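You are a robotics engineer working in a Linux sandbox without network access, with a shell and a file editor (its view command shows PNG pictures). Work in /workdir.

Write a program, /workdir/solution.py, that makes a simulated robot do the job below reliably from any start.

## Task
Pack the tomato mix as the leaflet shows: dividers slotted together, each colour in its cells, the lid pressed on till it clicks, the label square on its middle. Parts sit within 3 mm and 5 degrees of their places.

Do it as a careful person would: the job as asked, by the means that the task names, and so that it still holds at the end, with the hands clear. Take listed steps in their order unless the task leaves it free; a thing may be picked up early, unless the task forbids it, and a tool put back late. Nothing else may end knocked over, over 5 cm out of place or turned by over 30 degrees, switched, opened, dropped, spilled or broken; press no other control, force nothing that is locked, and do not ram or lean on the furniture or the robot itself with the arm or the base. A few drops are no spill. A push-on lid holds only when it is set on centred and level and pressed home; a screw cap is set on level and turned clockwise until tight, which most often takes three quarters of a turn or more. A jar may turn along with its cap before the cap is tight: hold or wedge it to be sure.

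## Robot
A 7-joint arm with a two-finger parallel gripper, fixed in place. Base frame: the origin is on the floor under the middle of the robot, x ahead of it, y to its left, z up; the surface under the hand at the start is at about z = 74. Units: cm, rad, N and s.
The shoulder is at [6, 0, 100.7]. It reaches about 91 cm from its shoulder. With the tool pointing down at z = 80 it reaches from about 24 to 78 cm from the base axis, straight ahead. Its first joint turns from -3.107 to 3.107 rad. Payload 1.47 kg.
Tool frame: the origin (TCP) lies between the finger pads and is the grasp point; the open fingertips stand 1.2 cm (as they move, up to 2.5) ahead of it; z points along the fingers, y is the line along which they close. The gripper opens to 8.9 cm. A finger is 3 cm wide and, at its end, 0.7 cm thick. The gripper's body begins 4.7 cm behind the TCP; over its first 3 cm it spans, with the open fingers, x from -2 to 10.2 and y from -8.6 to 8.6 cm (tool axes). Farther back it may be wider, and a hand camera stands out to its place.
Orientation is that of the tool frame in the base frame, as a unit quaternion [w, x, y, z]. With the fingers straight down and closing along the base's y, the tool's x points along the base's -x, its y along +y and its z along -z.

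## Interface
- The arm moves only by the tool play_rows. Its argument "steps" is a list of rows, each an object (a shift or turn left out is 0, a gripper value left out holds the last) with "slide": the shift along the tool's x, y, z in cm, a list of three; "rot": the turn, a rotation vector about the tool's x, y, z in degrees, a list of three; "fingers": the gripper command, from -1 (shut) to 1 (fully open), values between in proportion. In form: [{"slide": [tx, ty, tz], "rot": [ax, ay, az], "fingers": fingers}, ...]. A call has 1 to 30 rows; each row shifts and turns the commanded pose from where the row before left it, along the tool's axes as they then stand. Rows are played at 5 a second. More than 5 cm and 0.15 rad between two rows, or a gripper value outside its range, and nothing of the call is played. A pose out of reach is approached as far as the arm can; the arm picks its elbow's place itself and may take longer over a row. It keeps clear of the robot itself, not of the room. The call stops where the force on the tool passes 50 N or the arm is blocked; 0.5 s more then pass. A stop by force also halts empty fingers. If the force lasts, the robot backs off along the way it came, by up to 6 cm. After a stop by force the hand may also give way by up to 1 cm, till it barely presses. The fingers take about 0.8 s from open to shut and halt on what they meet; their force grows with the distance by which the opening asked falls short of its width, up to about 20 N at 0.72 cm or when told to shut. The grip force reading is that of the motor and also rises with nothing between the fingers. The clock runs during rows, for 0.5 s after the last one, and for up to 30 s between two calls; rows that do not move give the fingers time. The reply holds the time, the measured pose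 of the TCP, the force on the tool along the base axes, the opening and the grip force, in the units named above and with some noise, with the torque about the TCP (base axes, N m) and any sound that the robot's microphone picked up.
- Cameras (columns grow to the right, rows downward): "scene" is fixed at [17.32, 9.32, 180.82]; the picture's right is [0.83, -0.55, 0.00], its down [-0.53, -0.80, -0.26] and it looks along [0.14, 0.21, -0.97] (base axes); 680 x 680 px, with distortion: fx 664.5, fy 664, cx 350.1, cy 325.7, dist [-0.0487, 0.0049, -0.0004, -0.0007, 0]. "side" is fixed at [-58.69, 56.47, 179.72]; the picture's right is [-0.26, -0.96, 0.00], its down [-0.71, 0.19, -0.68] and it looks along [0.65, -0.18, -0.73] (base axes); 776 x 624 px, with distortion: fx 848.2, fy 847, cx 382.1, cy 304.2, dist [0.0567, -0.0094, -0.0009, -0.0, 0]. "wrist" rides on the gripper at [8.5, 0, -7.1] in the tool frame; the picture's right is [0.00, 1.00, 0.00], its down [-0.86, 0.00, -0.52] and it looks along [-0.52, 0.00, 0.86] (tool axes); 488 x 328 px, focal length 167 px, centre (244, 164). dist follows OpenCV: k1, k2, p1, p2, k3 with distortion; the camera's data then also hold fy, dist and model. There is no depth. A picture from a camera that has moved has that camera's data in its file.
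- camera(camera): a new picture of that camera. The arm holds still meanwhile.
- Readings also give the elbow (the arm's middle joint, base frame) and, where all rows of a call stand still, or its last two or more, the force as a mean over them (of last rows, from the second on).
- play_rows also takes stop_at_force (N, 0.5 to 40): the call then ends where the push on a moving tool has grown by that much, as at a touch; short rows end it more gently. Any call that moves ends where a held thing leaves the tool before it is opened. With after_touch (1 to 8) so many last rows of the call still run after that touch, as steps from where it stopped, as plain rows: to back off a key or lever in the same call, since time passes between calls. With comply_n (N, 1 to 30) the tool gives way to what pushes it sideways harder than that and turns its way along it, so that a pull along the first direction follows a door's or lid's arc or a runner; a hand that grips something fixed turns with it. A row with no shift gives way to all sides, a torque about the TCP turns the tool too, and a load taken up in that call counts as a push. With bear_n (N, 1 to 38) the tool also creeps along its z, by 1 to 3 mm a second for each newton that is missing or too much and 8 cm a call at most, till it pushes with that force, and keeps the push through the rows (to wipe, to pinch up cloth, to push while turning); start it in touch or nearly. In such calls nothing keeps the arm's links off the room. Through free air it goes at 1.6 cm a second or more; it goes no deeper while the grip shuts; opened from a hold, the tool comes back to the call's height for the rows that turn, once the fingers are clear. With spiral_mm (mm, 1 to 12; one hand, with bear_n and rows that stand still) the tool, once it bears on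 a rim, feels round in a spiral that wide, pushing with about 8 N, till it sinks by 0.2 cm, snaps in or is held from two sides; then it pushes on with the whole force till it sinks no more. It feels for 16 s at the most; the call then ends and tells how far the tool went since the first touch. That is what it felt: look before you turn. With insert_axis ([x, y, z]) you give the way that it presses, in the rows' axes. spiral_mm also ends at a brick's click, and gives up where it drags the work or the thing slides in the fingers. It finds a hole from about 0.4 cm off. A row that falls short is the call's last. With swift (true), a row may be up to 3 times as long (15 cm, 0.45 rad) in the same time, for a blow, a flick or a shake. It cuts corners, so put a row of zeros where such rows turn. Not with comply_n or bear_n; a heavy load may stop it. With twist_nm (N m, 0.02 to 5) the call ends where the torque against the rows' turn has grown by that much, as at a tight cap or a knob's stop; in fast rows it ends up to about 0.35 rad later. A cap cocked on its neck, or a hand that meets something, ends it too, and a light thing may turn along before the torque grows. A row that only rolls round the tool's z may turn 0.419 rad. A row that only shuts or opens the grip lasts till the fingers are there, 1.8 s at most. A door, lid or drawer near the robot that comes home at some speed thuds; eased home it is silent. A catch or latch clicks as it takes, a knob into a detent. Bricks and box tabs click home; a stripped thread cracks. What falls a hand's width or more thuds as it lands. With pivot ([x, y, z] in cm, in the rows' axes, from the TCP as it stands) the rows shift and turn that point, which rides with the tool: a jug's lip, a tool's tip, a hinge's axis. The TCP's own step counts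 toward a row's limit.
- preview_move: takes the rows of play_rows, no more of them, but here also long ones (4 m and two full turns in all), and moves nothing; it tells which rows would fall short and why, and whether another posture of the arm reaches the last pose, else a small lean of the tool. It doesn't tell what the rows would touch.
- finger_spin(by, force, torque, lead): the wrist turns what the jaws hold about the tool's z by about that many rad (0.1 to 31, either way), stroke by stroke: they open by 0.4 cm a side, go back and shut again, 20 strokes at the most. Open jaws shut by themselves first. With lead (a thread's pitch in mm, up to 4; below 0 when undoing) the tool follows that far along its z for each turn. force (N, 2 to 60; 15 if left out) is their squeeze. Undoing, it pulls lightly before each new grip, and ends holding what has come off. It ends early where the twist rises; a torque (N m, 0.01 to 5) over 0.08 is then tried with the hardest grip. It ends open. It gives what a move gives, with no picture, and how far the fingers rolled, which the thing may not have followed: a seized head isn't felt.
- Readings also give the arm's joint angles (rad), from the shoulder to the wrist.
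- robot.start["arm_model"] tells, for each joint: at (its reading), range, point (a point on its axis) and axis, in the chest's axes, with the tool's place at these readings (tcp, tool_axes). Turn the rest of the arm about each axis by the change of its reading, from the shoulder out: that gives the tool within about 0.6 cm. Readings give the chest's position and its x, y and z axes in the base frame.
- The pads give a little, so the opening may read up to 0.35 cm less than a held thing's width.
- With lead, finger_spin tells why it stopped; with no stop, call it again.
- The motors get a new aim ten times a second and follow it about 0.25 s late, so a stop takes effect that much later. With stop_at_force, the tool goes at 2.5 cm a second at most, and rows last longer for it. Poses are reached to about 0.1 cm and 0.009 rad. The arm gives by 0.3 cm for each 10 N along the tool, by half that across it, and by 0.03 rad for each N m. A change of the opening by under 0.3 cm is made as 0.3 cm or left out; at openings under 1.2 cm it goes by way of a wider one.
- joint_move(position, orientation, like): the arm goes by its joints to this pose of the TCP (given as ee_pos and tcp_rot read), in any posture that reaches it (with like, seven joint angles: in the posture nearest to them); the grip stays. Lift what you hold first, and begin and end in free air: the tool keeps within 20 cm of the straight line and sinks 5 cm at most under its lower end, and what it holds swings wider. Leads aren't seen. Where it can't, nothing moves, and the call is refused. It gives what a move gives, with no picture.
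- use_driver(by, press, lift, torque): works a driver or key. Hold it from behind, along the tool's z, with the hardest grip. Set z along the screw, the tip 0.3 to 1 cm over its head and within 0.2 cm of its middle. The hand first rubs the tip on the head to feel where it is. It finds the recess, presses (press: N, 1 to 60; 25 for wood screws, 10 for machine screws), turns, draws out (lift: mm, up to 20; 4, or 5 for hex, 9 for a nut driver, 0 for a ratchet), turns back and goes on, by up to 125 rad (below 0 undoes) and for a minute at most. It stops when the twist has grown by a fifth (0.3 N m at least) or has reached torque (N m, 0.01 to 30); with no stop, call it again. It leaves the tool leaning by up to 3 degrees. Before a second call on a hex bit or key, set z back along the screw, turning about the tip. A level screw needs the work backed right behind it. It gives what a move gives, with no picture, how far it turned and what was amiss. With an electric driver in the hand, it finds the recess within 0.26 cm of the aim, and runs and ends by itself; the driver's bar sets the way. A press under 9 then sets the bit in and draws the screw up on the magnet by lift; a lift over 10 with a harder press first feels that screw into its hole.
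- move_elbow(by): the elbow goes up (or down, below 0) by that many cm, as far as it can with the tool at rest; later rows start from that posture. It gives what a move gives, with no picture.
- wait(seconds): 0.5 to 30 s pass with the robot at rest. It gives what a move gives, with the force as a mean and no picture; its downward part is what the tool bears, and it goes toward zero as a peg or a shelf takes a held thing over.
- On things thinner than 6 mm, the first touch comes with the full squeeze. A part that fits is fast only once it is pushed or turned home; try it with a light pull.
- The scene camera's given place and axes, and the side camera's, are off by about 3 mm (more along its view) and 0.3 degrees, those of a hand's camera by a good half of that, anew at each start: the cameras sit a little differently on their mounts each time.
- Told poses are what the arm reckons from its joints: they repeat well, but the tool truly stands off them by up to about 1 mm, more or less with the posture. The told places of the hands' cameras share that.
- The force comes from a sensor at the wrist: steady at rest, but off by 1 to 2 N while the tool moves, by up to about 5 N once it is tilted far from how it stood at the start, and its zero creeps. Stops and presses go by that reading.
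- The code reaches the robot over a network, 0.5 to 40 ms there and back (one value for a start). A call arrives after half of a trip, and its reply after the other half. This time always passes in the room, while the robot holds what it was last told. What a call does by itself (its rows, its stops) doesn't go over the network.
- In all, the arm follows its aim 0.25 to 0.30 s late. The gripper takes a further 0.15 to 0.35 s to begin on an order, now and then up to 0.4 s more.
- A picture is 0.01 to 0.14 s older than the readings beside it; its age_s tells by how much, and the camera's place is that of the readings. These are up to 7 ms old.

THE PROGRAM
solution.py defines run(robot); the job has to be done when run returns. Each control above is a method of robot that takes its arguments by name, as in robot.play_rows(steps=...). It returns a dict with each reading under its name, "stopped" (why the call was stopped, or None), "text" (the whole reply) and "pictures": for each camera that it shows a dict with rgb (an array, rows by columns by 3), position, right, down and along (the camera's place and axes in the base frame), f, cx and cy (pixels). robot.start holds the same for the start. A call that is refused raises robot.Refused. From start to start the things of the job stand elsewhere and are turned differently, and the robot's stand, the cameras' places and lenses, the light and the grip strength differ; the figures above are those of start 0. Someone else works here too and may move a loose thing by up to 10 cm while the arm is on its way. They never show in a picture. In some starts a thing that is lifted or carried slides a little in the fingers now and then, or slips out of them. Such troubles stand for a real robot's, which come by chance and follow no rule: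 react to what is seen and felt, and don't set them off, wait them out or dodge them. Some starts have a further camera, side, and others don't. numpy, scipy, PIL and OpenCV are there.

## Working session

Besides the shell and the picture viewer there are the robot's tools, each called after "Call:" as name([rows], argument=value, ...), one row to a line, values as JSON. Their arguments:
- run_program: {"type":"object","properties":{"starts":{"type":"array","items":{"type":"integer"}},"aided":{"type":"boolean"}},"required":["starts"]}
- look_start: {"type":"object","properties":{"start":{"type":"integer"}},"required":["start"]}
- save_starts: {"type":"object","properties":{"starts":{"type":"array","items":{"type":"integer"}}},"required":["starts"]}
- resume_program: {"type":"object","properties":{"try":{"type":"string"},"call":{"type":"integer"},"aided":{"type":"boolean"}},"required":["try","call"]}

Start 0 reads:
t: 0.0
ee_pos: [29.26, 29.46, 100.61]
tcp_rot: [0.0, 0.0, 1.0, 0.0]
ft_force: [0.0, 0.0, 0.0]
torque: [0.0, 0.0, 0.0]
opening: 8.89
gripper_force: 0.1
joint angles: [0.895, -0.342, 0.007, 2.271, 0.002, 1.211, -2.241]
elbow: [2.91, -3.81, 130.1]
chest position: [0.02, -0.0, 100.72]
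chest axes: [[1.0, 0.0002, 0.0], [-0.0002, 1.0, 0.0], [0.0, 0.0, 1.0]]
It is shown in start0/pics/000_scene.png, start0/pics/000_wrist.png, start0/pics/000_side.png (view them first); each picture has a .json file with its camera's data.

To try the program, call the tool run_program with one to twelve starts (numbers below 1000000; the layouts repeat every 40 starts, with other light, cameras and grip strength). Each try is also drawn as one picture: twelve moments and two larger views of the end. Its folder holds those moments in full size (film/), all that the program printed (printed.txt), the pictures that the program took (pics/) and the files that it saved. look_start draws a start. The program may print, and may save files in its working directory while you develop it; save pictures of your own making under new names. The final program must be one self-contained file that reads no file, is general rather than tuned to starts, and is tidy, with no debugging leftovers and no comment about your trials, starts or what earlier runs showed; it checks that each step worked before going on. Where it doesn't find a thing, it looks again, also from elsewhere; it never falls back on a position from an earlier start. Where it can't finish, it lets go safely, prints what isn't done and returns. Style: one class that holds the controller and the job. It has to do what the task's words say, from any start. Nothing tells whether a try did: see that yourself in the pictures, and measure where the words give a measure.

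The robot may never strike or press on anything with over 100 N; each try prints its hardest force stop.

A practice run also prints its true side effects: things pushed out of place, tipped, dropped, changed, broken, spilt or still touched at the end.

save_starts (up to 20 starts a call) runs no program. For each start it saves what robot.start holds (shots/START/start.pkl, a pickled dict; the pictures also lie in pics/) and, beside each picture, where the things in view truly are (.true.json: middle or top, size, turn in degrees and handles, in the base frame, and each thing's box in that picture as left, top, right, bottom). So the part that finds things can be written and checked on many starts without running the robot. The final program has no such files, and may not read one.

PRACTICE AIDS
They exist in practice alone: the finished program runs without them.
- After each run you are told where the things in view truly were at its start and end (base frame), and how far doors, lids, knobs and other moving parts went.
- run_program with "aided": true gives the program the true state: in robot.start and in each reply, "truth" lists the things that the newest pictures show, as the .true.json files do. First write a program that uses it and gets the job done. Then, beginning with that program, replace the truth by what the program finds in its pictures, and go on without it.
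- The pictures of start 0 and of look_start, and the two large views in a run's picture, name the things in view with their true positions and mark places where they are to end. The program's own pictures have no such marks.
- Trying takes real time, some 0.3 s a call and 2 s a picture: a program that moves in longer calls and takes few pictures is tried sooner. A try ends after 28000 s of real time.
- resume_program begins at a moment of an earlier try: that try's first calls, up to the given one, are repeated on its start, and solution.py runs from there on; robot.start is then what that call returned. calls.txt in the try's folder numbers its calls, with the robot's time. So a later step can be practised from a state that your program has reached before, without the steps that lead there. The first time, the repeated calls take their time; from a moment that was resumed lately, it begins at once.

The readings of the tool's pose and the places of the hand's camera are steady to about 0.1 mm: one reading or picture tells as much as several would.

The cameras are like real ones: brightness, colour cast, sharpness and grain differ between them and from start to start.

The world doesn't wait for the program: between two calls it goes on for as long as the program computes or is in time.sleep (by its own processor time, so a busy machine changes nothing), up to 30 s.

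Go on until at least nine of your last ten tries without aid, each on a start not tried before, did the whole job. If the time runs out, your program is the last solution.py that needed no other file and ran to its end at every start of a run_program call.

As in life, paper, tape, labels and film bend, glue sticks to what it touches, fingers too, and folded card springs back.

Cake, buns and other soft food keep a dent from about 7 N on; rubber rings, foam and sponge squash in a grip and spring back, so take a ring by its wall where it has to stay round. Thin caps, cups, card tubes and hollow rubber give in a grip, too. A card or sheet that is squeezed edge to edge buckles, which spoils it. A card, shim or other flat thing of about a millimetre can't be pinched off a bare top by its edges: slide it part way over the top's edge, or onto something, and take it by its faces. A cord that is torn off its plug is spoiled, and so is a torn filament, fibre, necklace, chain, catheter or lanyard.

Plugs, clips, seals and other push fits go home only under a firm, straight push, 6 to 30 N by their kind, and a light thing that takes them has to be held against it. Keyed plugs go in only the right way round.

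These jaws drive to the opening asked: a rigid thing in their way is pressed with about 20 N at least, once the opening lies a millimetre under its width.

```bash
cd /workdir; ls -laR . | head -50; cat start0/pics/*.json; nproc; free -g; python3 -c "import cv2, numpy, scipy; print(cv2.__version__, numpy.__version__, scipy.__version__)"
```

```text
.:
total 16
drwxr-xr-x  4 agent agent 4096 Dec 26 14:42 .
drwxr-xr-x 22 root  root  4096 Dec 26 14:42 ..
drwxr-xr-x  2 agent agent 4096 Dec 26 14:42 pics
drwxr-xr-x  3 agent agent 4096 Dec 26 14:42 start0

./pics:
total 8
drwxr-xr-x 2 agent agent 4096 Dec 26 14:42 .
drwxr-xr-x 4 agent agent 4096 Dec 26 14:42 ..

./start0:
total 12
drwxr-xr-x 3 agent agent 4096 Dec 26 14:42 .
drwxr-xr-x 4 agent agent 4096 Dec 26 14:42 ..
drwxr-xr-x 2 agent agent 4096 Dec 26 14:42 pics

./start0/pics:
total 1648
drwxr-xr-x 2 agent agent   4096 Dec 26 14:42 .
drwxr-xr-x 3 agent agent   4096 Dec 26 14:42 ..
-rw-r--r-- 1 agent agent    275 Jan  1  1970 000_scene.json
-rw-r--r-- 1 agent agent 681512 Jan  1  1970 000_scene.png
-rw-r--r-- 1 agent agent    274 Jan  1  1970 000_side.json
-rw-r--r-- 1 agent agent 714754 Jan  1  1970 000_side.png
-rw-r--r-- 1 agent agent    192 Jan  1  1970 000_wrist.json
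-rw-r--r-- 1 agent agent 262581 Jan  1  1970 000_wrist.png
{"position": [17.32, 9.32, 180.82], "right": [0.8329, -0.5534, 0.0], "down": [-0.5347, -0.8047, -0.2579], "along": [0.1427, 0.2148, -0.9662], "f": 664.5, "cx": 350.1, "cy": 325.7, "fy": 664.0, "dist": [-0.0487, 0.0049, -0.0004, -0.0007, 0], "model": "radial", "age_s": 0.112}{"position": [-58.69, 56.47, 179.72], "right": [-0.2628, -0.9648, 0.0], "down": [-0.7087, 0.193, -0.6786], "along": [0.6547, -0.1783, -0.7345], "f": 848.2, "cx": 382.1, "cy": 304.2, "fy": 847.0, "dist": [0.0567, -0.0094, -0.0009, -0.0, 0], "model": "radial", "age_s": 0.101}{"position": [20.7, 29.49, 107.75], "right": [-0.0022, 1.0, 0.0009], "down": [0.8553, 0.0014, 0.5181], "along": [0.5181, 0.0019, -0.8553], "f": 167.3, "cx": 244.0, "cy": 164.0, "age_s": 0.099}2
               total        used        free      shared  buff/cache   available
Mem:               3           0           3           0           0           3
Swap:              0           0           0
4.12.0 2.3.5 1.16.1
```

View /workdir/start0/pics/000_scene.png

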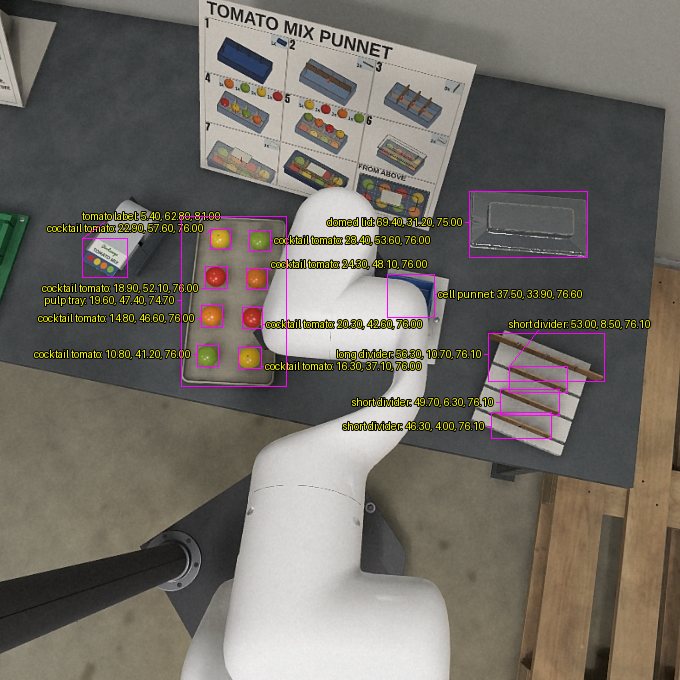

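View /workdir/start0/pics/000_wrist.png

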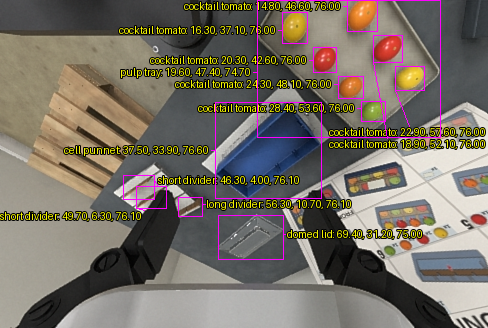

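View /workdir/start0/pics/000_side.png

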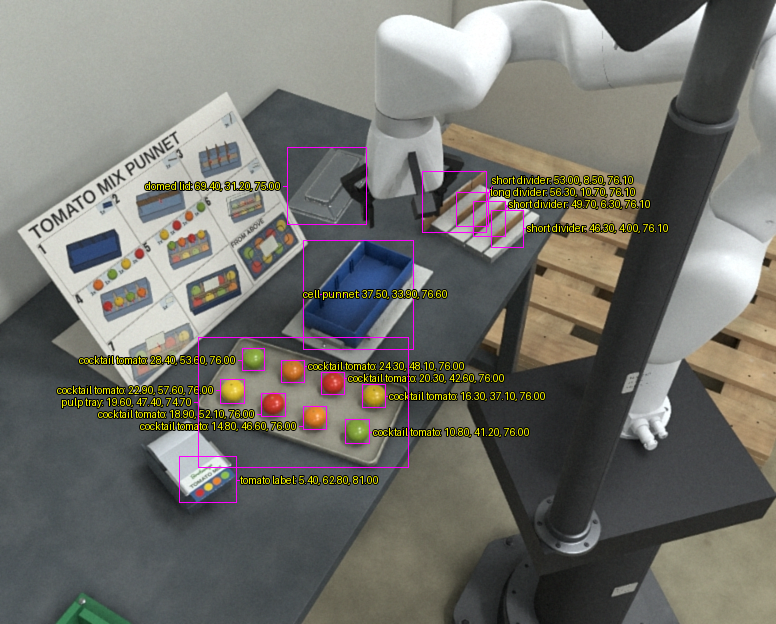

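Call:
save_starts(starts=[0,1,2,3,4,5,6,7,8,9,10,11,12,13,14,15,16,17,18,19])

```text
shots/0: start.pkl, pics/000_scene.true.json, pics/000_wrist.true.json, pics/000_side.true.json
shots/1: start.pkl, pics/000_scene.true.json, pics/000_wrist.true.json, pics/000_side.true.json
shots/2: start.pkl, pics/000_scene.true.json, pics/000_wrist.true.json, pics/000_side.true.json
shots/3: start.pkl, pics/000_scene.true.json, pics/000_wrist.true.json, pics/000_side.true.json
shots/4: start.pkl, pics/000_scene.true.json, pics/000_wrist.true.json, pics/000_side.true.json
shots/5: start.pkl, pics/000_scene.true.json, pics/000_wrist.true.json, pics/000_side.true.json
shots/6: start.pkl, pics/000_scene.true.json, pics/000_wrist.true.json, pics/000_side.true.json
shots/7: start.pkl, pics/000_scene.true.json, pics/000_wrist.true.json, pics/000_side.true.json
shots/8: start.pkl, pics/000_scene.true.json, pics/000_wrist.true.json, pics/000_side.true.json
shots/9: start.pkl, pics/000_scene.true.json, pics/000_wrist.true.json, pics/000_side.true.json
shots/10: start.pkl, pics/000_scene.true.json, pics/000_wrist.true.json, pics/000_side.true.json
shots/11: start.pkl, pics/000_scene.true.json, pics/000_wrist.true.json, pics/000_side.true.json
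shots/12: start.pkl, pics/000_scene.true.json, pics/000_wrist.true.json, pics/000_side.true.json
shots/13: start.pkl, pics/000_scene.true.json, pics/000_wrist.true.json, pics/000_side.true.json
shots/14: start.pkl, pics/000_scene.true.json, pics/000_wrist.true.json, pics/000_side.true.json
shots/15: start.pkl, pics/000_scene.true.json, pics/000_wrist.true.json, pics/000_side.true.json
shots/16: start.pkl, pics/000_scene.true.json, pics/000_wrist.true.json, pics/000_side.true.json
shots/17: start.pkl, pics/000_scene.true.json, pics/000_wrist.true.json, pics/000_side.true.json
shots/18: start.pkl, pics/000_scene.true.json, pics/000_wrist.true.json, pics/000_side.true.json
shots/19: start.pkl, pics/000_scene.true.json, pics/000_wrist.true.json, pics/000_side.true.json
```

```bash
cd /workdir; ls shots/0 shots/0/pics; python3 -m json.tool shots/0/pics/000_scene.true.json | tr -d ' \n' | sed 's/},{/},\n{/g'; echo; python3 -c "
import pickle
d=pickle.load(open('shots/0/start.pkl','rb'))
for k,v in d.items():
    if k!='pictures': print(k,v)
print({k:list(v.keys()) for k,v in d['pictures'].items()})
"
```

```text
shots/0:
pics
start.pkl

shots/0/pics:
000_scene.json
000_scene.png
000_scene.true.json
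000_side.json
000_side.png
000_side.true.json
000_wrist.json
000_wrist.png
000_wrist.true.json
{"time_s":0.0,"things":[{"name":"longdivider","centre":[56.3,10.7,76.1],"size":[19.0,0.2,3.0],"yaw":-56.0,"tilt":0,"foot_top_z":[74.6,77.6],"box":[488,333,604,381]},
{"name":"shortdivider","centre":[46.3,4.0,76.1],"size":[9.3,0.2,3.0],"yaw":-56.0,"tilt":0,"foot_top_z":[74.6,77.6],"box":[491,412,551,438]},
{"name":"shortdivider","centre":[49.7,6.3,76.1],"size":[9.3,0.2,3.0],"yaw":-56.0,"tilt":0,"foot_top_z":[74.6,77.6],"box":[500,389,559,415]},
{"name":"shortdivider","centre":[53.0,8.5,76.1],"size":[9.3,0.2,3.0],"yaw":-56.0,"tilt":0,"foot_top_z":[74.6,77.6],"box":[509,366,567,392]},
{"name":"cocktailtomato","centre":[20.3,42.6,76.0],"size":[3.6,3.4,3.2],"yaw":-126.0,"tilt":0,"foot_top_z":[74.4,77.6],"box":[242,307,262,328]},
{"name":"cocktailtomato","centre":[22.9,57.6,76.0],"size":[3.6,3.4,3.2],"yaw":-79.0,"tilt":0,"foot_top_z":[74.4,77.6],"box":[210,229,230,249]},
{"name":"cocktailtomato","centre":[10.8,41.2,76.0],"size":[3.6,3.4,3.2],"yaw":-32.0,"tilt":0,"foot_top_z":[74.4,77.6],"box":[197,345,218,366]},
{"name":"cocktailtomato","centre":[24.3,48.1,76.0],"size":[3.6,3.4,3.2],"yaw":15.0,"tilt":0,"foot_top_z":[74.4,77.6],"box":[246,268,267,289]},
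{"name":"cocktailtomato","centre":[28.4,53.6,76.0],"size":[3.6,3.4,3.2],"yaw":62.0,"tilt":0,"foot_top_z":[74.4,77.6],"box":[249,230,270,251]},
{"name":"cocktailtomato","centre":[14.8,46.6,76.0],"size":[3.6,3.4,3.2],"yaw":109.0,"tilt":0,"foot_top_z":[74.4,77.6],"box":[201,305,222,327]},
{"name":"cocktailtomato","centre":[18.9,52.1,76.0],"size":[3.6,3.4,3.2],"yaw":156.0,"tilt":0,"foot_top_z":[74.4,77.6],"box":[205,266,227,288]},
{"name":"cocktailtomato","centre":[16.3,37.1,76.0],"size":[3.6,3.4,3.2],"yaw":-157.0,"tilt":0,"foot_top_z":[74.4,77.6],"box":[238,347,261,368]},
{"name":"tomatolabel","centre":[5.4,62.8,81.0],"size":[6.0,4.2,0.0],"yaw":-64.0,"tilt":0,"foot_top_z":[81.0,81.1],"box":[82,238,127,277]},
{"name":"domedlid","centre":[69.4,31.2,75.0],"size":[20.5,10.8,2.1],"yaw":141.0,"tilt":0,"foot_top_z":[74.0,76.1],"box":[469,191,587,257]},
{"name":"cellpunnet","centre":[37.5,33.9,76.6],"size":[19.8,10.0,4.0],"yaw":-45.0,"tilt":0,"foot_top_z":[74.6,78.6],"box":[387,274,434,317]},
{"name":"pulptray","centre":[19.6,47.4,74.7],"size":[15.0,29.0,1.4],"yaw":-36.0,"tilt":0,"foot_top_z":[74.0,75.4],"box":[181,216,286,386]}]}
stopped None
text t: 0.0
ee_pos: [29.26, 29.46, 100.61]
tcp_rot: [0.0, 0.0, 1.0, 0.0]
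ft_force: [0.0, 0.0, 0.0]
torque: [0.0, 0.0, 0.0]
opening: 8.89
gripper_force: 0.1
joint angles: [0.895, -0.342, 0.007, 2.271, 0.002, 1.211, -2.241]
elbow: [2.91, -3.81, 130.1]
chest position: [0.02, -0.0, 100.72]
chest axes: [[1.0, 0.0002, 0.0], [-0.0002, 1.0, 0.0], [0.0, 0.0, 1.0]]
t 0.0
ee_pos [29.26, 29.46, 100.61]
tcp_rot [0.0, 0.0, 1.0, 0.0]
ft_force [0.0, 0.0, 0.0]
torque [0.0, 0.0, 0.0]
opening 8.89
gripper_force 0.1
joint angles [0.895, -0.342, 0.007, 2.271, 0.002, 1.211, -2.241]
elbow [2.91, -3.81, 130.1]
chest position [0.02, -0.0, 100.72]
chest axes [[1.0, 0.0002, 0.0], [-0.0002, 1.0, 0.0], [0.0, 0.0, 1.0]]
arm_model {'at': [0.89448, -0.34156, 0.00681, 2.27137, 0.00209, 1.21126, -2.24153], 'range': [[-3.05433, 3.05433], [-2.02458, 2.05949], [-3.05433, 3.05433], [-0.05236, 3.15905], [-3.05433, 3.05433], [-1.65806, 3.10669], [-3.05433, 3.05433]], 'point': [[6.0, 0.0, 0.0], [6.0, 0.0, 0.0], [-0.14, -7.66, 27.61], [2.92, -3.78, 29.37], [24.53, 23.49, 24.59], [24.53, 23.49, 24.59], [29.26, 29.45, 14.9]], 'axis': [[0.0, 0.0, 1.0], [-0.7799, 0.6259, 0.0], [-0.2097, -0.2613, 0.9422], [-0.7839, 0.6208, -0.0023], [0.5819, 0.7335, -0.3513], [-0.7835, 0.6214, -0.0003], [0.0006, 0.0002, -1.0]], 'slides': [False, False, False, False, False, False, False], 'tcp': [29.27, 29.45, -0.08], 'tool_axes': [[-1.0, -0.0002, -0.0006], [-0.0002, 1.0, 0.0002], [0.0006, 0.0002, -1.0]]}
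{'scene': ['position', 'right', 'down', 'along', 'f', 'cx', 'cy', 'fy', 'dist', 'model', 'age_s', 'rgb'], 'wrist': ['position', 'right', 'down', 'along', 'f', 'cx', 'cy', 'age_s', 'rgb'], 'side': ['position', 'right', 'down', 'along', 'f', 'cx', 'cy', 'fy', 'dist', 'model', 'age_s', 'rgb']}
```

View /workdir/shots/0/pics/000_scene.png

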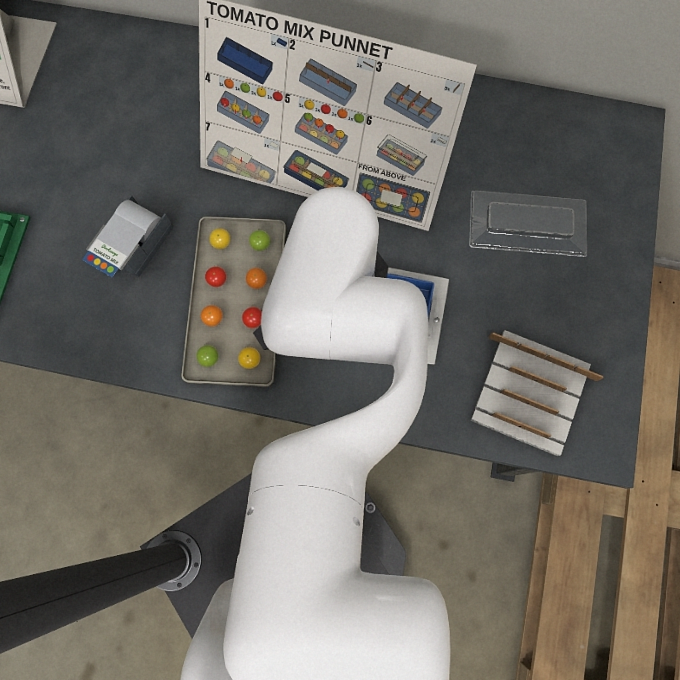

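Call:
save_starts(starts=[20,21,22,23,24,25,26,27,28,29,30,31,32,33,34,35,36,37,38,39])

```text
shots/20: start.pkl, pics/000_scene.true.json, pics/000_wrist.true.json, pics/000_side.true.json
shots/21: start.pkl, pics/000_scene.true.json, pics/000_wrist.true.json, pics/000_side.true.json
shots/22: start.pkl, pics/000_scene.true.json, pics/000_wrist.true.json, pics/000_side.true.json
shots/23: start.pkl, pics/000_scene.true.json, pics/000_wrist.true.json, pics/000_side.true.json
shots/24: start.pkl, pics/000_scene.true.json, pics/000_wrist.true.json, pics/000_side.true.json
shots/25: start.pkl, pics/000_scene.true.json, pics/000_wrist.true.json, pics/000_side.true.json
shots/26: start.pkl, pics/000_scene.true.json, pics/000_wrist.true.json, pics/000_side.true.json
shots/27: start.pkl, pics/000_scene.true.json, pics/000_wrist.true.json, pics/000_side.true.json
shots/28: start.pkl, pics/000_scene.true.json, pics/000_wrist.true.json, pics/000_side.true.json
shots/29: start.pkl, pics/000_scene.true.json, pics/000_wrist.true.json, pics/000_side.true.json
shots/30: start.pkl, pics/000_scene.true.json, pics/000_wrist.true.json, pics/000_side.true.json
shots/31: start.pkl, pics/000_scene.true.json, pics/000_wrist.true.json, pics/000_side.true.json
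shots/32: start.pkl, pics/000_scene.true.json, pics/000_wrist.true.json, pics/000_side.true.json
shots/33: start.pkl, pics/000_scene.true.json, pics/000_wrist.true.json, pics/000_side.true.json
shots/34: start.pkl, pics/000_scene.true.json, pics/000_wrist.true.json, pics/000_side.true.json
shots/35: start.pkl, pics/000_scene.true.json, pics/000_wrist.true.json, pics/000_side.true.json
shots/36: start.pkl, pics/000_scene.true.json, pics/000_wrist.true.json, pics/000_side.true.json
shots/37: start.pkl, pics/000_scene.true.json, pics/000_wrist.true.json, pics/000_side.true.json
shots/38: start.pkl, pics/000_scene.true.json, pics/000_wrist.true.json, pics/000_side.true.json
shots/39: start.pkl, pics/000_scene.true.json, pics/000_wrist.true.json, pics/000_side.true.json
```

```bash
cd /workdir; mkdir -p v; cat > tile.py <<'E'
import sys, cv2, numpy as np
def tile(ims, n, out, w=None):
    H=max(i.shape[0] for i in ims); W=max(i.shape[1] for i in ims)
    rows=(len(ims)+n-1)//n
    T=np.zeros((rows*H,n*W,3),np.uint8)
    for k,i in enumerate(ims):
        T[k//n*H:k//n*H+i.shape[0],k%n*W:k%n*W+i.shape[1]]=i
    if w: T=cv2.resize(T,(w,int(T.shape[0]*w/T.shape[1])),interpolation=cv2.INTER_AREA)
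    cv2.imwrite(out,T)
E
python3 -c "
from tile import *
tile([cv2.imread(f'shots/{s}/pics/000_scene.png') for s in range(1,7)],3,'v/a.png')
tile([cv2.imread(f'shots/{s}/pics/000_scene.png') for s in range(7,13)],3,'v/b.png')
"
```

```text
(no output)
```

View /workdir/v/a.png

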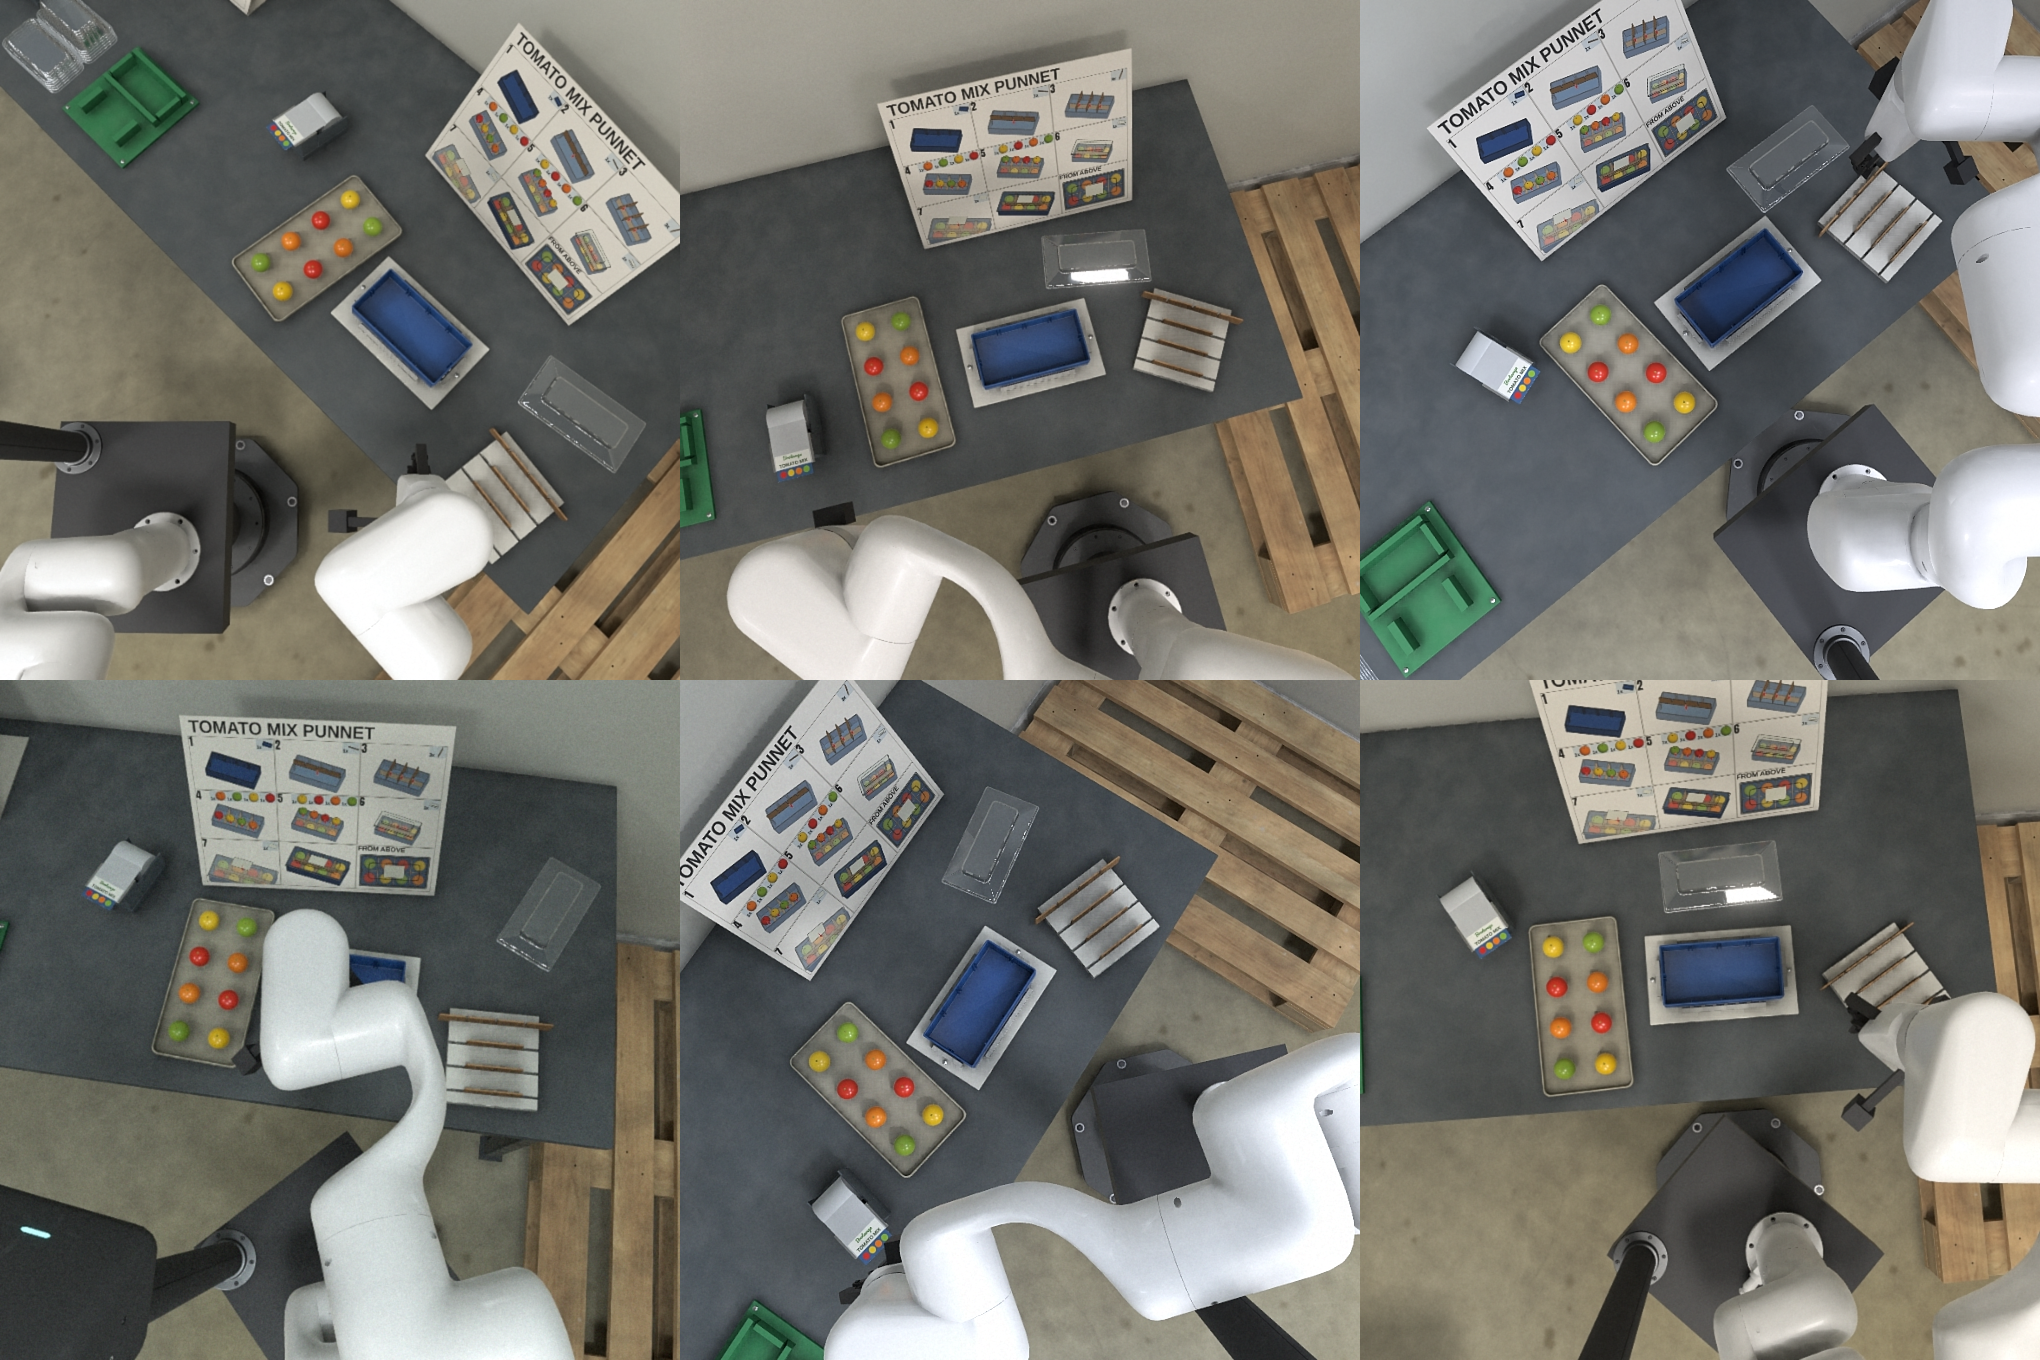

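```bash
cd /workdir; cat > tr.py <<'E'
import json,pickle,glob,numpy as np
def truth(s):
    T={}
    for c in ['scene','side','wrist']:
        try: j=json.load(open(f'/workdir/shots/{s}/pics/000_{c}.true.json'))
        except: continue
        for t in j['things']:
            T[(t['name'],tuple(t['centre']))]=t
    return list(T.values())
def start(s): return pickle.load(open(f'/workdir/shots/{s}/start.pkl','rb'))
E
python3 -c "
from tr import *
for s in range(40):
    T=truth(s); d=start(s)
    o=f'{s:2d} ee{np.round(d[\"ee_pos\"]).astype(int).tolist()} '
    for n in ['cell punnet','long divider','domed lid','tomato label','pulp tray']:
        for t in T:
            if t['name']==n: o+=f' {n.split()[1][:3]}{t[\"centre\"]} {t[\"yaw\"]:.0f}'
    print(o, len(T))
print(set((t['name'],tuple(t['size'])) for s in range(40) for t in truth(s)))
for s in range(0,40,3):
    d=start(s);p=d['pictures']['scene'];print(s,p['position'],p['along'],p['f'],p['rgb'].shape,d['pictures']['wrist']['f'],d['pictures']['wrist']['rgb'].shape,d['pictures']['side']['position'],d['tcp_rot'],d['joint angles'],d['chest position'])
"
```

```text
 0 ee[29, 29, 101]  pun[37.5, 33.9, 76.6] -45 div[56.3, 10.7, 76.1] -56 lid[69.4, 31.2, 75.0] 141 lab[5.4, 62.8, 81.0] -64 tra[19.6, 47.4, 74.7] -36 16
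 1 ee[46, 7, 102]  pun[48.1, 37.5, 76.6] -45 div[67.1, 12.2, 76.1] -53 lid[78.1, 22.5, 75.0] 142 lab[25.7, 73.5, 81.0] -53 16
 2 ee[31, 34, 107]  div[55.8, -23.7, 76.1] -121 lid[70.3, -9.5, 75.0] 80 lab[45.3, 51.3, 81.0] -89 tra[56.4, 32.4, 74.7] -88 16
 3 ee[44, -30, 103]  pun[45.5, -7.5, 76.6] -90 div[45.4, -33.9, 76.1] -82 lid[58.9, -30.4, 75.0] -90 lab[55.0, 29.7, 81.0] -70 16
 4 ee[19, 31, 102]  pun[30.4, 41.0, 76.6] -45 div[46.7, 20.7, 76.1] -43 lid[68.9, 30.4, 75.0] 19 lab[6.8, 78.1, 81.0] -66 tra[13.6, 55.7, 74.7] -48 16
 5 ee[0, 49, 105]  div[50.5, 16.7, 76.1] -64 lid[63.1, 29.9, 75.0] -35 lab[0.0, 61.7, 81.0] -56 tra[23.7, 57.8, 74.7] -55 16
 6 ee[37, 14, 105]  pun[33.9, 37.5, 76.6] -45 div[52.0, 20.8, 76.1] -14 lid[46.9, 48.8, 75.0] -43 lab[13.5, 69.1, 81.0] -14 16
 7 ee[46, -5, 102]  pun[55.5, 7.5, 76.6] -90 div[57.8, -25.3, 76.1] -96 lid[80.5, -17.4, 75.0] 91 lab[47.0, 52.0, 81.0] -118 16
 8 ee[16, 34, 106]  div[75.7, 12.4, 76.1] -64 lid[89.4, 24.4, 75.0] -146 lab[35.7, 69.8, 81.0] -35 tra[36.2, 49.8, 74.7] -45 15
 9 ee[41, 34, 109]  pun[33.9, 44.5, 76.6] -45 div[55.8, 21.9, 76.1] -29 lid[61.2, 32.2, 75.0] -45 lab[6.4, 72.1, 81.0] -23 16
10 ee[42, 33, 101]  pun[37.5, 33.9, 76.6] -45 div[58.4, 9.6, 76.1] -52 lid[68.0, 23.9, 75.0] -74 lab[19.5, 69.2, 81.0] -18 16
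11 ee[37, 38, 108]  pun[30.4, 41.0, 76.6] -45 div[51.8, 14.5, 76.1] -58 lid[67.0, 30.3, 75.0] -164 lab[-1.6, 65.6, 81.0] -17 16
12 ee[41, 21, 102]  pun[37.5, 33.9, 76.6] -45 div[58.4, 9.1, 76.1] -65 lid[63.1, 22.1, 75.0] -47 lab[16.6, 65.2, 81.0] -11 16
13 ee[38, 9, 109]  pun[45.5, 2.5, 76.6] -90 div[43.3, -24.5, 76.1] -109 lid[60.5, -12.0, 75.0] 71 lab[51.0, 42.2, 81.0] -62 tra[48.8, 25.5, 74.7] -92 16
14 ee[36, 15, 100]  pun[51.6, 41.0, 76.6] -45 div[68.4, 18.5, 76.1] -35 lid[84.5, 32.7, 75.0] -20 lab[29.5, 71.5, 81.0] -23 16
15 ee[30, 38, 101]  pun[37.5, 41.0, 76.6] -45 div[57.7, 16.6, 76.1] -47 lid[62.1, 30.1, 75.0] -52 lab[16.6, 74.3, 81.0] -40 tra[22.4, 56.6, 74.7] -46 16
16 ee[46, 7, 106]  pun[45.5, -2.5, 76.6] -90 div[46.6, -27.4, 76.1] -89 lid[63.7, -37.7, 75.0] -128 lab[40.0, 41.8, 81.0] -106 tra[45.1, 23.0, 74.7] -100 16
17 ee[17, 32, 109]  div[68.1, 14.9, 76.1] -31 lid[79.7, 25.4, 75.0] -37 lab[10.6, 59.4, 81.0] -38 tra[30.6, 51.1, 74.7] -47 15
18 ee[18, 44, 100]  pun[48.1, 37.5, 76.6] -45 div[62.3, 18.2, 76.1] -48 lid[85.3, 31.7, 75.0] -92 lab[27.6, 70.8, 81.0] -39 tra[30.6, 53.9, 74.7] -39 16
19 ee[42, 33, 102]  div[46.0, -28.0, 76.1] -95 lid[56.1, -23.9, 75.0] -88 lab[45.7, 39.7, 81.0] -59 tra[41.3, 25.4, 74.7] -87 16
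20 ee[27, 30, 105]  pun[37.5, 41.0, 76.6] -45 div[54.3, 20.1, 76.1] -56 lid[79.2, 35.2, 75.0] 39 lab[6.4, 71.0, 81.0] -53 16
21 ee[44, 31, 104]  div[43.6, -32.7, 76.1] -112 lid[65.5, -35.6, 75.0] 175 lab[39.0, 42.0, 81.0] -118 tra[43.0, 23.6, 74.7] -88 16
22 ee[26, 26, 104]  pun[37.5, 41.0, 76.6] -45 div[52.2, 20.5, 76.1] -46 lid[55.7, 46.5, 75.0] -55 lab[20.3, 76.0, 81.0] -46 16
23 ee[31, 36, 100]  pun[44.5, 33.9, 76.6] -45 div[69.1, 14.6, 76.1] -60 lid[68.7, 32.9, 75.0] 134 lab[15.7, 57.8, 81.0] -30 tra[30.6, 52.1, 74.7] -44 16
24 ee[29, 33, 106]  pun[41.0, 30.4, 76.6] -45 div[56.0, 12.0, 76.1] -42 lid[63.4, 25.3, 75.0] -136 lab[7.8, 52.8, 81.0] -23 tra[23.0, 44.3, 74.7] -51 16
25 ee[-5, 44, 104]  div[61.6, 25.8, 76.1] -58 lid[70.2, 33.3, 75.0] 131 lab[13.2, 69.9, 81.0] -23 14
26 ee[15, 51, 108]  div[75.7, 21.5, 76.1] -65 lid[61.6, 45.5, 75.0] 133 lab[7.3, 63.3, 81.0] -73 tra[31.3, 58.4, 74.7] -46 16
27 ee[36, 39, 110]  pun[33.9, 44.6, 76.6] -45 div[53.8, 20.8, 76.1] -42 lid[70.5, 36.8, 75.0] -97 lab[7.3, 75.1, 81.0] -32 16
28 ee[18, 47, 109]  div[58.6, 8.2, 76.1] -42 lid[82.1, 20.8, 75.0] -119 lab[8.0, 62.7, 81.0] -70 tra[20.2, 47.1, 74.7] -38 16
29 ee[37, -27, 100]  pun[45.5, -2.5, 76.6] -90 div[43.8, -33.2, 76.1] -100 lid[58.0, -33.1, 75.0] -92 lab[50.6, 37.2, 81.0] -94 16
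30 ee[39, -24, 106]  pun[45.5, 2.5, 76.6] -90 div[44.9, -27.4, 76.1] -119 lid[64.7, -21.8, 75.0] 121 lab[54.5, 43.7, 81.0] -97 16
31 ee[47, -26, 99]  pun[48.1, -44.5, 76.6] -135 div[26.5, -60.2, 76.1] -132 lid[32.8, -80.2, 75.0] -62 lab[86.2, -20.1, 81.0] -163 tra[63.1, -24.1, 74.7] -130 16
32 ee[38, 9, 107]  pun[44.5, 33.9, 76.6] -45 div[65.0, 10.9, 76.1] -68 lid[67.8, 25.1, 75.0] -44 lab[15.5, 66.9, 81.0] -54 16
33 ee[27, 24, 99]  div[46.2, -29.5, 76.1] -94 lid[65.6, -27.6, 75.0] -166 lab[42.5, 45.8, 81.0] -108 tra[50.5, 25.3, 74.7] -97 16
34 ee[36, 10, 105]  pun[51.6, 33.9, 76.6] -45 div[69.2, 14.3, 76.1] -47 lid[87.8, 23.9, 75.0] 168 lab[16.6, 58.0, 81.0] -41 16
35 ee[45, 11, 99]  pun[44.5, 33.9, 76.6] -45 div[66.7, 11.1, 76.1] -66 lid[73.2, 28.6, 75.0] -25 lab[14.2, 64.8, 81.0] -79 16
36 ee[45, 17, 103]  pun[37.5, 33.9, 76.6] -45 div[56.3, 8.6, 76.1] -48 lid[68.4, 21.4, 75.0] -33 lab[3.2, 57.1, 81.0] -22 16
37 ee[45, -21, 100]  pun[45.5, -7.5, 76.6] -90 div[42.5, -33.7, 76.1] -106 lid[58.0, -36.9, 75.0] -96 lab[55.7, 31.3, 81.0] -56 16
38 ee[40, 23, 104]  pun[33.9, 44.6, 76.6] -45 div[58.7, 22.3, 76.1] -72 lid[66.9, 35.5, 75.0] -49 lab[13.0, 77.5, 81.0] -43 16
39 ee[44, 30, 99]  pun[41.0, 30.4, 76.6] -45 div[59.7, 11.9, 76.1] -33 lid[75.3, 17.1, 75.0] 159 lab[6.9, 56.5, 81.0] -68 16
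{('short divider', (9.3, 0.2, 3.0)), ('narrow label dispenser', (7.2, 12.0, 7.3)), ('long divider', (19.0, 0.2, 3.0)), ('cocktail tomato', (3.6, 3.4, 3.2)), ('cell punnet', (19.8, 10.0, 4.0)), ('domed lid', (20.5, 10.8, 2.1)), ('pulp tray', (15.0, 29.0, 1.4)), ('divider rack', (15.0, 16.0, 1.5)), ('tomato label', (6.0, 4.2, 0.0)), ('leaflet', (42.0, 19.3, 26.5))}
0 [ 17.32   9.32 180.82] [ 0.1427  0.2148 -0.9662] 664.5 (680, 680, 3) 167.3 (328, 488, 3) [-58.69  56.47 179.72] [0.0, 0.0, 1.0, 0.0] [0.895, -0.342, 0.007, 2.271, 0.002, 1.211, -2.241] [0.02, -0.0, 100.72]
3 [ 29.38  11.62 179.05] [ 0.134  -0.1082 -0.9851] 624.0 (680, 680, 3) 167.3 (328, 488, 3) [ -2.7   57.53 137.78] [0.001, 0.0, 1.0, 0.0] [-0.621, 0.023, -0.056, 1.84, 0.002, 1.278, 2.464] [-0.01, 0.01, 100.71]
6 [ 21.04  28.83 180.44] [ 0.0701  0.0599 -0.9957] 637.1 (680, 680, 3) 167.3 (328, 488, 3) [-46.46  42.45 139.76] [-0.001, 0.002, 1.0, 0.001] [1.072, -0.571, -0.499, 2.25, -0.262, 1.412, -2.454] [-0.01, -0.01, 100.69]
9 [ -4.75  25.79 174.82] [ 0.2685  0.1485 -0.9518] 618.4 (680, 680, 3) 167.3 (328, 488, 3) [-58.9   63.47 178.68] [0.0, 0.0, 1.0, 0.0] [0.752, 0.042, 0.028, 1.646, 0.0, 1.456, -2.361] [-0.02, 0.01, 100.71]
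12 [ 32.95   8.06 179.71] [-0.0233  0.1705 -0.9851] 555.7 (680, 680, 3) 167.3 (328, 488, 3) [ 34.05 -45.44 139.85] [0.0, 0.0, 1.0, 0.0] [0.948, -0.248, -0.374, 2.117, -0.094, 1.257, -2.525] [-0.01, -0.01, 100.71]
15 [  3.46  25.54 214.54] [ 0.1928  0.0832 -0.9777] 826.1 (680, 680, 3) 167.3 (328, 488, 3) [-54.62  67.7  177.42] [0.0, 0.0, 1.0, 0.0] [1.014, -0.08, -0.002, 2.005, 0.0, 1.215, -2.129] [-0.01, -0.02, 100.7]
18 [ 41.55  -7.41 211.14] [ 0.0845  0.316  -0.945 ] 886.7 (680, 680, 3) 167.3 (328, 488, 3) [ 76.36 -34.89 141.68] [0.0, 0.0, 1.0, -0.001] [1.26, -0.056, 0.051, 2.012, 0.003, 1.185, -1.833] [0.01, 0.0, 100.7]
21 [ 49.25 -22.69 183.56] [-0.1195  0.1727 -0.9777] 618.6 (680, 680, 3) 167.3 (328, 488, 3) [ 24.9  -69.25 152.29] [0.0, 0.0, 1.0, 0.0] [0.642, 0.023, 0.038, 1.794, 0.0, 1.325, -2.459] [0.01, -0.0, 100.69]
24 [ -3.04  11.55 206.94] [ 0.3247  0.1243 -0.9376] 836.2 (680, 680, 3) 167.3 (328, 488, 3) [ 63.03 -31.71 145.49] [0.0, 0.0, 1.0, 0.0] [0.956, -0.278, 0.009, 2.047, 0.003, 1.37, -2.176] [0.02, 0.0, 100.7]
27 [ 17.01   6.9  213.14] [ 0.0809  0.2532 -0.964 ] 793.3 (680, 680, 3) 167.3 (328, 488, 3) [-74.31  51.35 160.95] [0.0, 0.0, 1.0, 0.0] [0.915, 0.065, 0.003, 1.595, 0.0, 1.482, -2.225] [0.01, -0.01, 100.71]
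30 [  3.26  33.31 209.26] [ 0.2624 -0.1482 -0.9535] 886.7 (680, 680, 3) 167.3 (328, 488, 3) [ 14.03  97.72 173.74] [-0.001, 0.0, 1.0, 0.0] [-0.682, -0.225, 0.047, 2.007, 0.009, 1.361, 2.501] [-0.02, 0.0, 100.69]
33 [ 22.29  29.4  179.57] [ 0.1552 -0.28   -0.9474] 644.2 (680, 680, 3) 167.3 (328, 488, 3) [ 18.14 -68.35 142.75] [0.0, 0.0, 1.0, 0.0] [0.834, -0.546, 0.009, 2.473, 0.003, 1.213, -2.302] [-0.02, -0.02, 100.71]
36 [ 15.3  -11.98 214.4 ] [ 0.1118  0.3166 -0.9419] 812.8 (680, 680, 3) 167.3 (328, 488, 3) [-36.3   46.39 156.72] [0.001, 0.0, 1.0, 0.0] [1.728, -0.456, -1.101, 2.018, -0.414, 1.36, -2.379] [0.02, 0.0, 100.69]
39 [ 17.9    1.   182.66] [ 0.189   0.2528 -0.9489] 638.5 (680, 680, 3) 167.3 (328, 488, 3) [ 61.07 -50.02 143.8 ] [0.0, 0.0, 1.0, 0.0] [0.593, 0.04, 0.082, 1.93, -0.003, 1.169, -2.464] [-0.01, -0.03, 100.71]
```

```bash
cd /workdir; python3 -c "
from tr import *
for s in range(40):
    T=truth(s)
    for t in T:
        if t['name'] in('leaflet','divider rack','narrow label dispenser'): print(s,t)
"; python3 -c "
from tile import *
a=cv2.imread('shots/0/pics/000_side.png')[80:410,10:330]
b=cv2.imread('shots/4/pics/000_scene.png')[20:230,170:470]
cv2.imwrite('v/a.png',cv2.resize(a,None,fx=4,fy=4,interpolation=cv2.INTER_CUBIC))
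"
```

```text
1 {'name': 'divider rack', 'centre': [62.3, 8.6, 74.7], 'size': [15.0, 16.0, 1.5], 'yaw': -53.0, 'tilt': 0, 'foot_top_z': [74.0, 75.5], 'box': [206, 136, 288, 209]}
2 {'name': 'narrow label dispenser', 'centre': [51.0, 51.3, 77.6], 'size': [7.2, 12.0, 7.3], 'yaw': -89.0, 'tilt': 0, 'foot_top_z': [74.0, 81.2], 'box': [289, 162, 331, 204]}
3 {'name': 'divider rack', 'centre': [39.5, -34.7, 74.7], 'size': [15.0, 16.0, 1.5], 'yaw': -82.0, 'tilt': 0, 'foot_top_z': [74.0, 75.5], 'box': [167, 27, 265, 133]}
5 {'name': 'narrow label dispenser', 'centre': [4.8, 64.9, 77.6], 'size': [7.2, 12.0, 7.3], 'yaw': -56.0, 'tilt': 0, 'foot_top_z': [74.0, 81.2], 'box': [291, 106, 348, 168]}
6 {'name': 'divider rack', 'centre': [50.6, 15.0, 74.7], 'size': [15.0, 16.0, 1.5], 'yaw': -14.0, 'tilt': 0, 'foot_top_z': [74.0, 75.5], 'box': [214, 128, 288, 191]}
7 {'name': 'divider rack', 'centre': [51.8, -24.7, 74.7], 'size': [15.0, 16.0, 1.5], 'yaw': -96.0, 'tilt': 0, 'foot_top_z': [74.0, 75.5], 'box': [103, 96, 191, 173]}
9 {'name': 'divider rack', 'centre': [52.9, 16.6, 74.7], 'size': [15.0, 16.0, 1.5], 'yaw': -29.0, 'tilt': 0, 'foot_top_z': [74.0, 75.5], 'box': [143, 111, 217, 182]}
10 {'name': 'leaflet', 'centre': [66.3, 56.9, 87.3], 'size': [42.0, 19.3, 26.5], 'yaw': -43.0, 'tilt': 0, 'foot_top_z': [74.0, 100.5], 'box': [254, 123, 488, 328]}
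11 {'name': 'leaflet', 'centre': [54.2, 66.7, 87.3], 'size': [42.0, 19.3, 26.5], 'yaw': -43.0, 'tilt': 0, 'foot_top_z': [74.0, 100.5], 'box': [267, 83, 488, 294]}
12 {'name': 'divider rack', 'centre': [52.9, 6.6, 74.7], 'size': [15.0, 16.0, 1.5], 'yaw': -65.0, 'tilt': 0, 'foot_top_z': [74.0, 75.5], 'box': [136, 116, 228, 195]}
14 {'name': 'divider rack', 'centre': [65.0, 13.6, 74.7], 'size': [15.0, 16.0, 1.5], 'yaw': -35.0, 'tilt': 0, 'foot_top_z': [74.0, 75.5], 'box': [200, 189, 273, 244]}
19 {'name': 'narrow label dispenser', 'centre': [50.6, 42.6, 77.6], 'size': [7.2, 12.0, 7.3], 'yaw': -59.0, 'tilt': 0, 'foot_top_z': [74.0, 81.2], 'box': [258, 126, 312, 188]}
20 {'name': 'divider rack', 'centre': [49.4, 16.7, 74.7], 'size': [15.0, 16.0, 1.5], 'yaw': -56.0, 'tilt': 0, 'foot_top_z': [74.0, 75.5], 'box': [158, 153, 237, 216]}
21 {'name': 'narrow label dispenser', 'centre': [44.0, 39.3, 77.6], 'size': [7.2, 12.0, 7.3], 'yaw': -118.0, 'tilt': 0, 'foot_top_z': [74.0, 81.2], 'box': [256, 76, 328, 149]}
22 {'name': 'divider rack', 'centre': [47.9, 16.3, 74.7], 'size': [15.0, 16.0, 1.5], 'yaw': -46.0, 'tilt': 0, 'foot_top_z': [74.0, 75.5], 'box': [169, 153, 249, 218]}
26 {'name': 'narrow label dispenser', 'centre': [12.7, 65.0, 77.6], 'size': [7.2, 12.0, 7.3], 'yaw': -73.0, 'tilt': 0, 'foot_top_z': [74.0, 81.2], 'box': [289, 63, 338, 134]}
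27 {'name': 'leaflet', 'centre': [52.8, 69.5, 87.3], 'size': [42.0, 19.3, 26.5], 'yaw': -50.0, 'tilt': 0, 'foot_top_z': [74.0, 100.5], 'box': [269, 84, 488, 295]}
28 {'name': 'narrow label dispenser', 'centre': [13.3, 64.6, 77.6], 'size': [7.2, 12.0, 7.3], 'yaw': -70.0, 'tilt': 0, 'foot_top_z': [74.0, 81.2], 'box': [304, 44, 358, 121]}
29 {'name': 'divider rack', 'centre': [37.9, -32.2, 74.7], 'size': [15.0, 16.0, 1.5], 'yaw': -100.0, 'tilt': 0, 'foot_top_z': [74.0, 75.5], 'box': [178, 65, 267, 162]}
30 {'name': 'divider rack', 'centre': [39.6, -24.5, 74.7], 'size': [15.0, 16.0, 1.5], 'yaw': -119.0, 'tilt': 0, 'foot_top_z': [74.0, 75.5], 'box': [198, 52, 293, 152]}
32 {'name': 'divider rack', 'centre': [59.4, 8.6, 74.7], 'size': [15.0, 16.0, 1.5], 'yaw': -68.0, 'tilt': 0, 'foot_top_z': [74.0, 75.5], 'box': [208, 151, 273, 207]}
33 {'name': 'narrow label dispenser', 'centre': [47.9, 44.0, 77.6], 'size': [7.2, 12.0, 7.3], 'yaw': -108.0, 'tilt': 0, 'foot_top_z': [74.0, 81.2], 'box': [302, 180, 370, 227]}
34 {'name': 'divider rack', 'centre': [64.8, 10.2, 74.7], 'size': [15.0, 16.0, 1.5], 'yaw': -47.0, 'tilt': 0, 'foot_top_z': [74.0, 75.5], 'box': [209, 175, 277, 227]}
35 {'name': 'divider rack', 'centre': [61.2, 8.6, 74.7], 'size': [15.0, 16.0, 1.5], 'yaw': -66.0, 'tilt': 0, 'foot_top_z': [74.0, 75.5], 'box': [190, 144, 276, 217]}
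36 {'name': 'divider rack', 'centre': [51.8, 4.6, 74.7], 'size': [15.0, 16.0, 1.5], 'yaw': -48.0, 'tilt': 0, 'foot_top_z': [74.0, 75.5], 'box': [138, 88, 236, 180]}
37 {'name': 'divider rack', 'centre': [36.8, -32.0, 74.7], 'size': [15.0, 16.0, 1.5], 'yaw': -106.0, 'tilt': 0, 'foot_top_z': [74.0, 75.5], 'box': [129, 0, 237, 120]}
38 {'name': 'divider rack', 'centre': [53.0, 20.5, 74.7], 'size': [15.0, 16.0, 1.5], 'yaw': -72.0, 'tilt': 0, 'foot_top_z': [74.0, 75.5], 'box': [190, 124, 268, 194]}
39 {'name': 'leaflet', 'centre': [60.4, 51.7, 87.3], 'size': [42.0, 19.3, 26.5], 'yaw': -40.0, 'tilt': 0, 'foot_top_z': [74.0, 100.5], 'box': [245, 84, 488, 328]}
```

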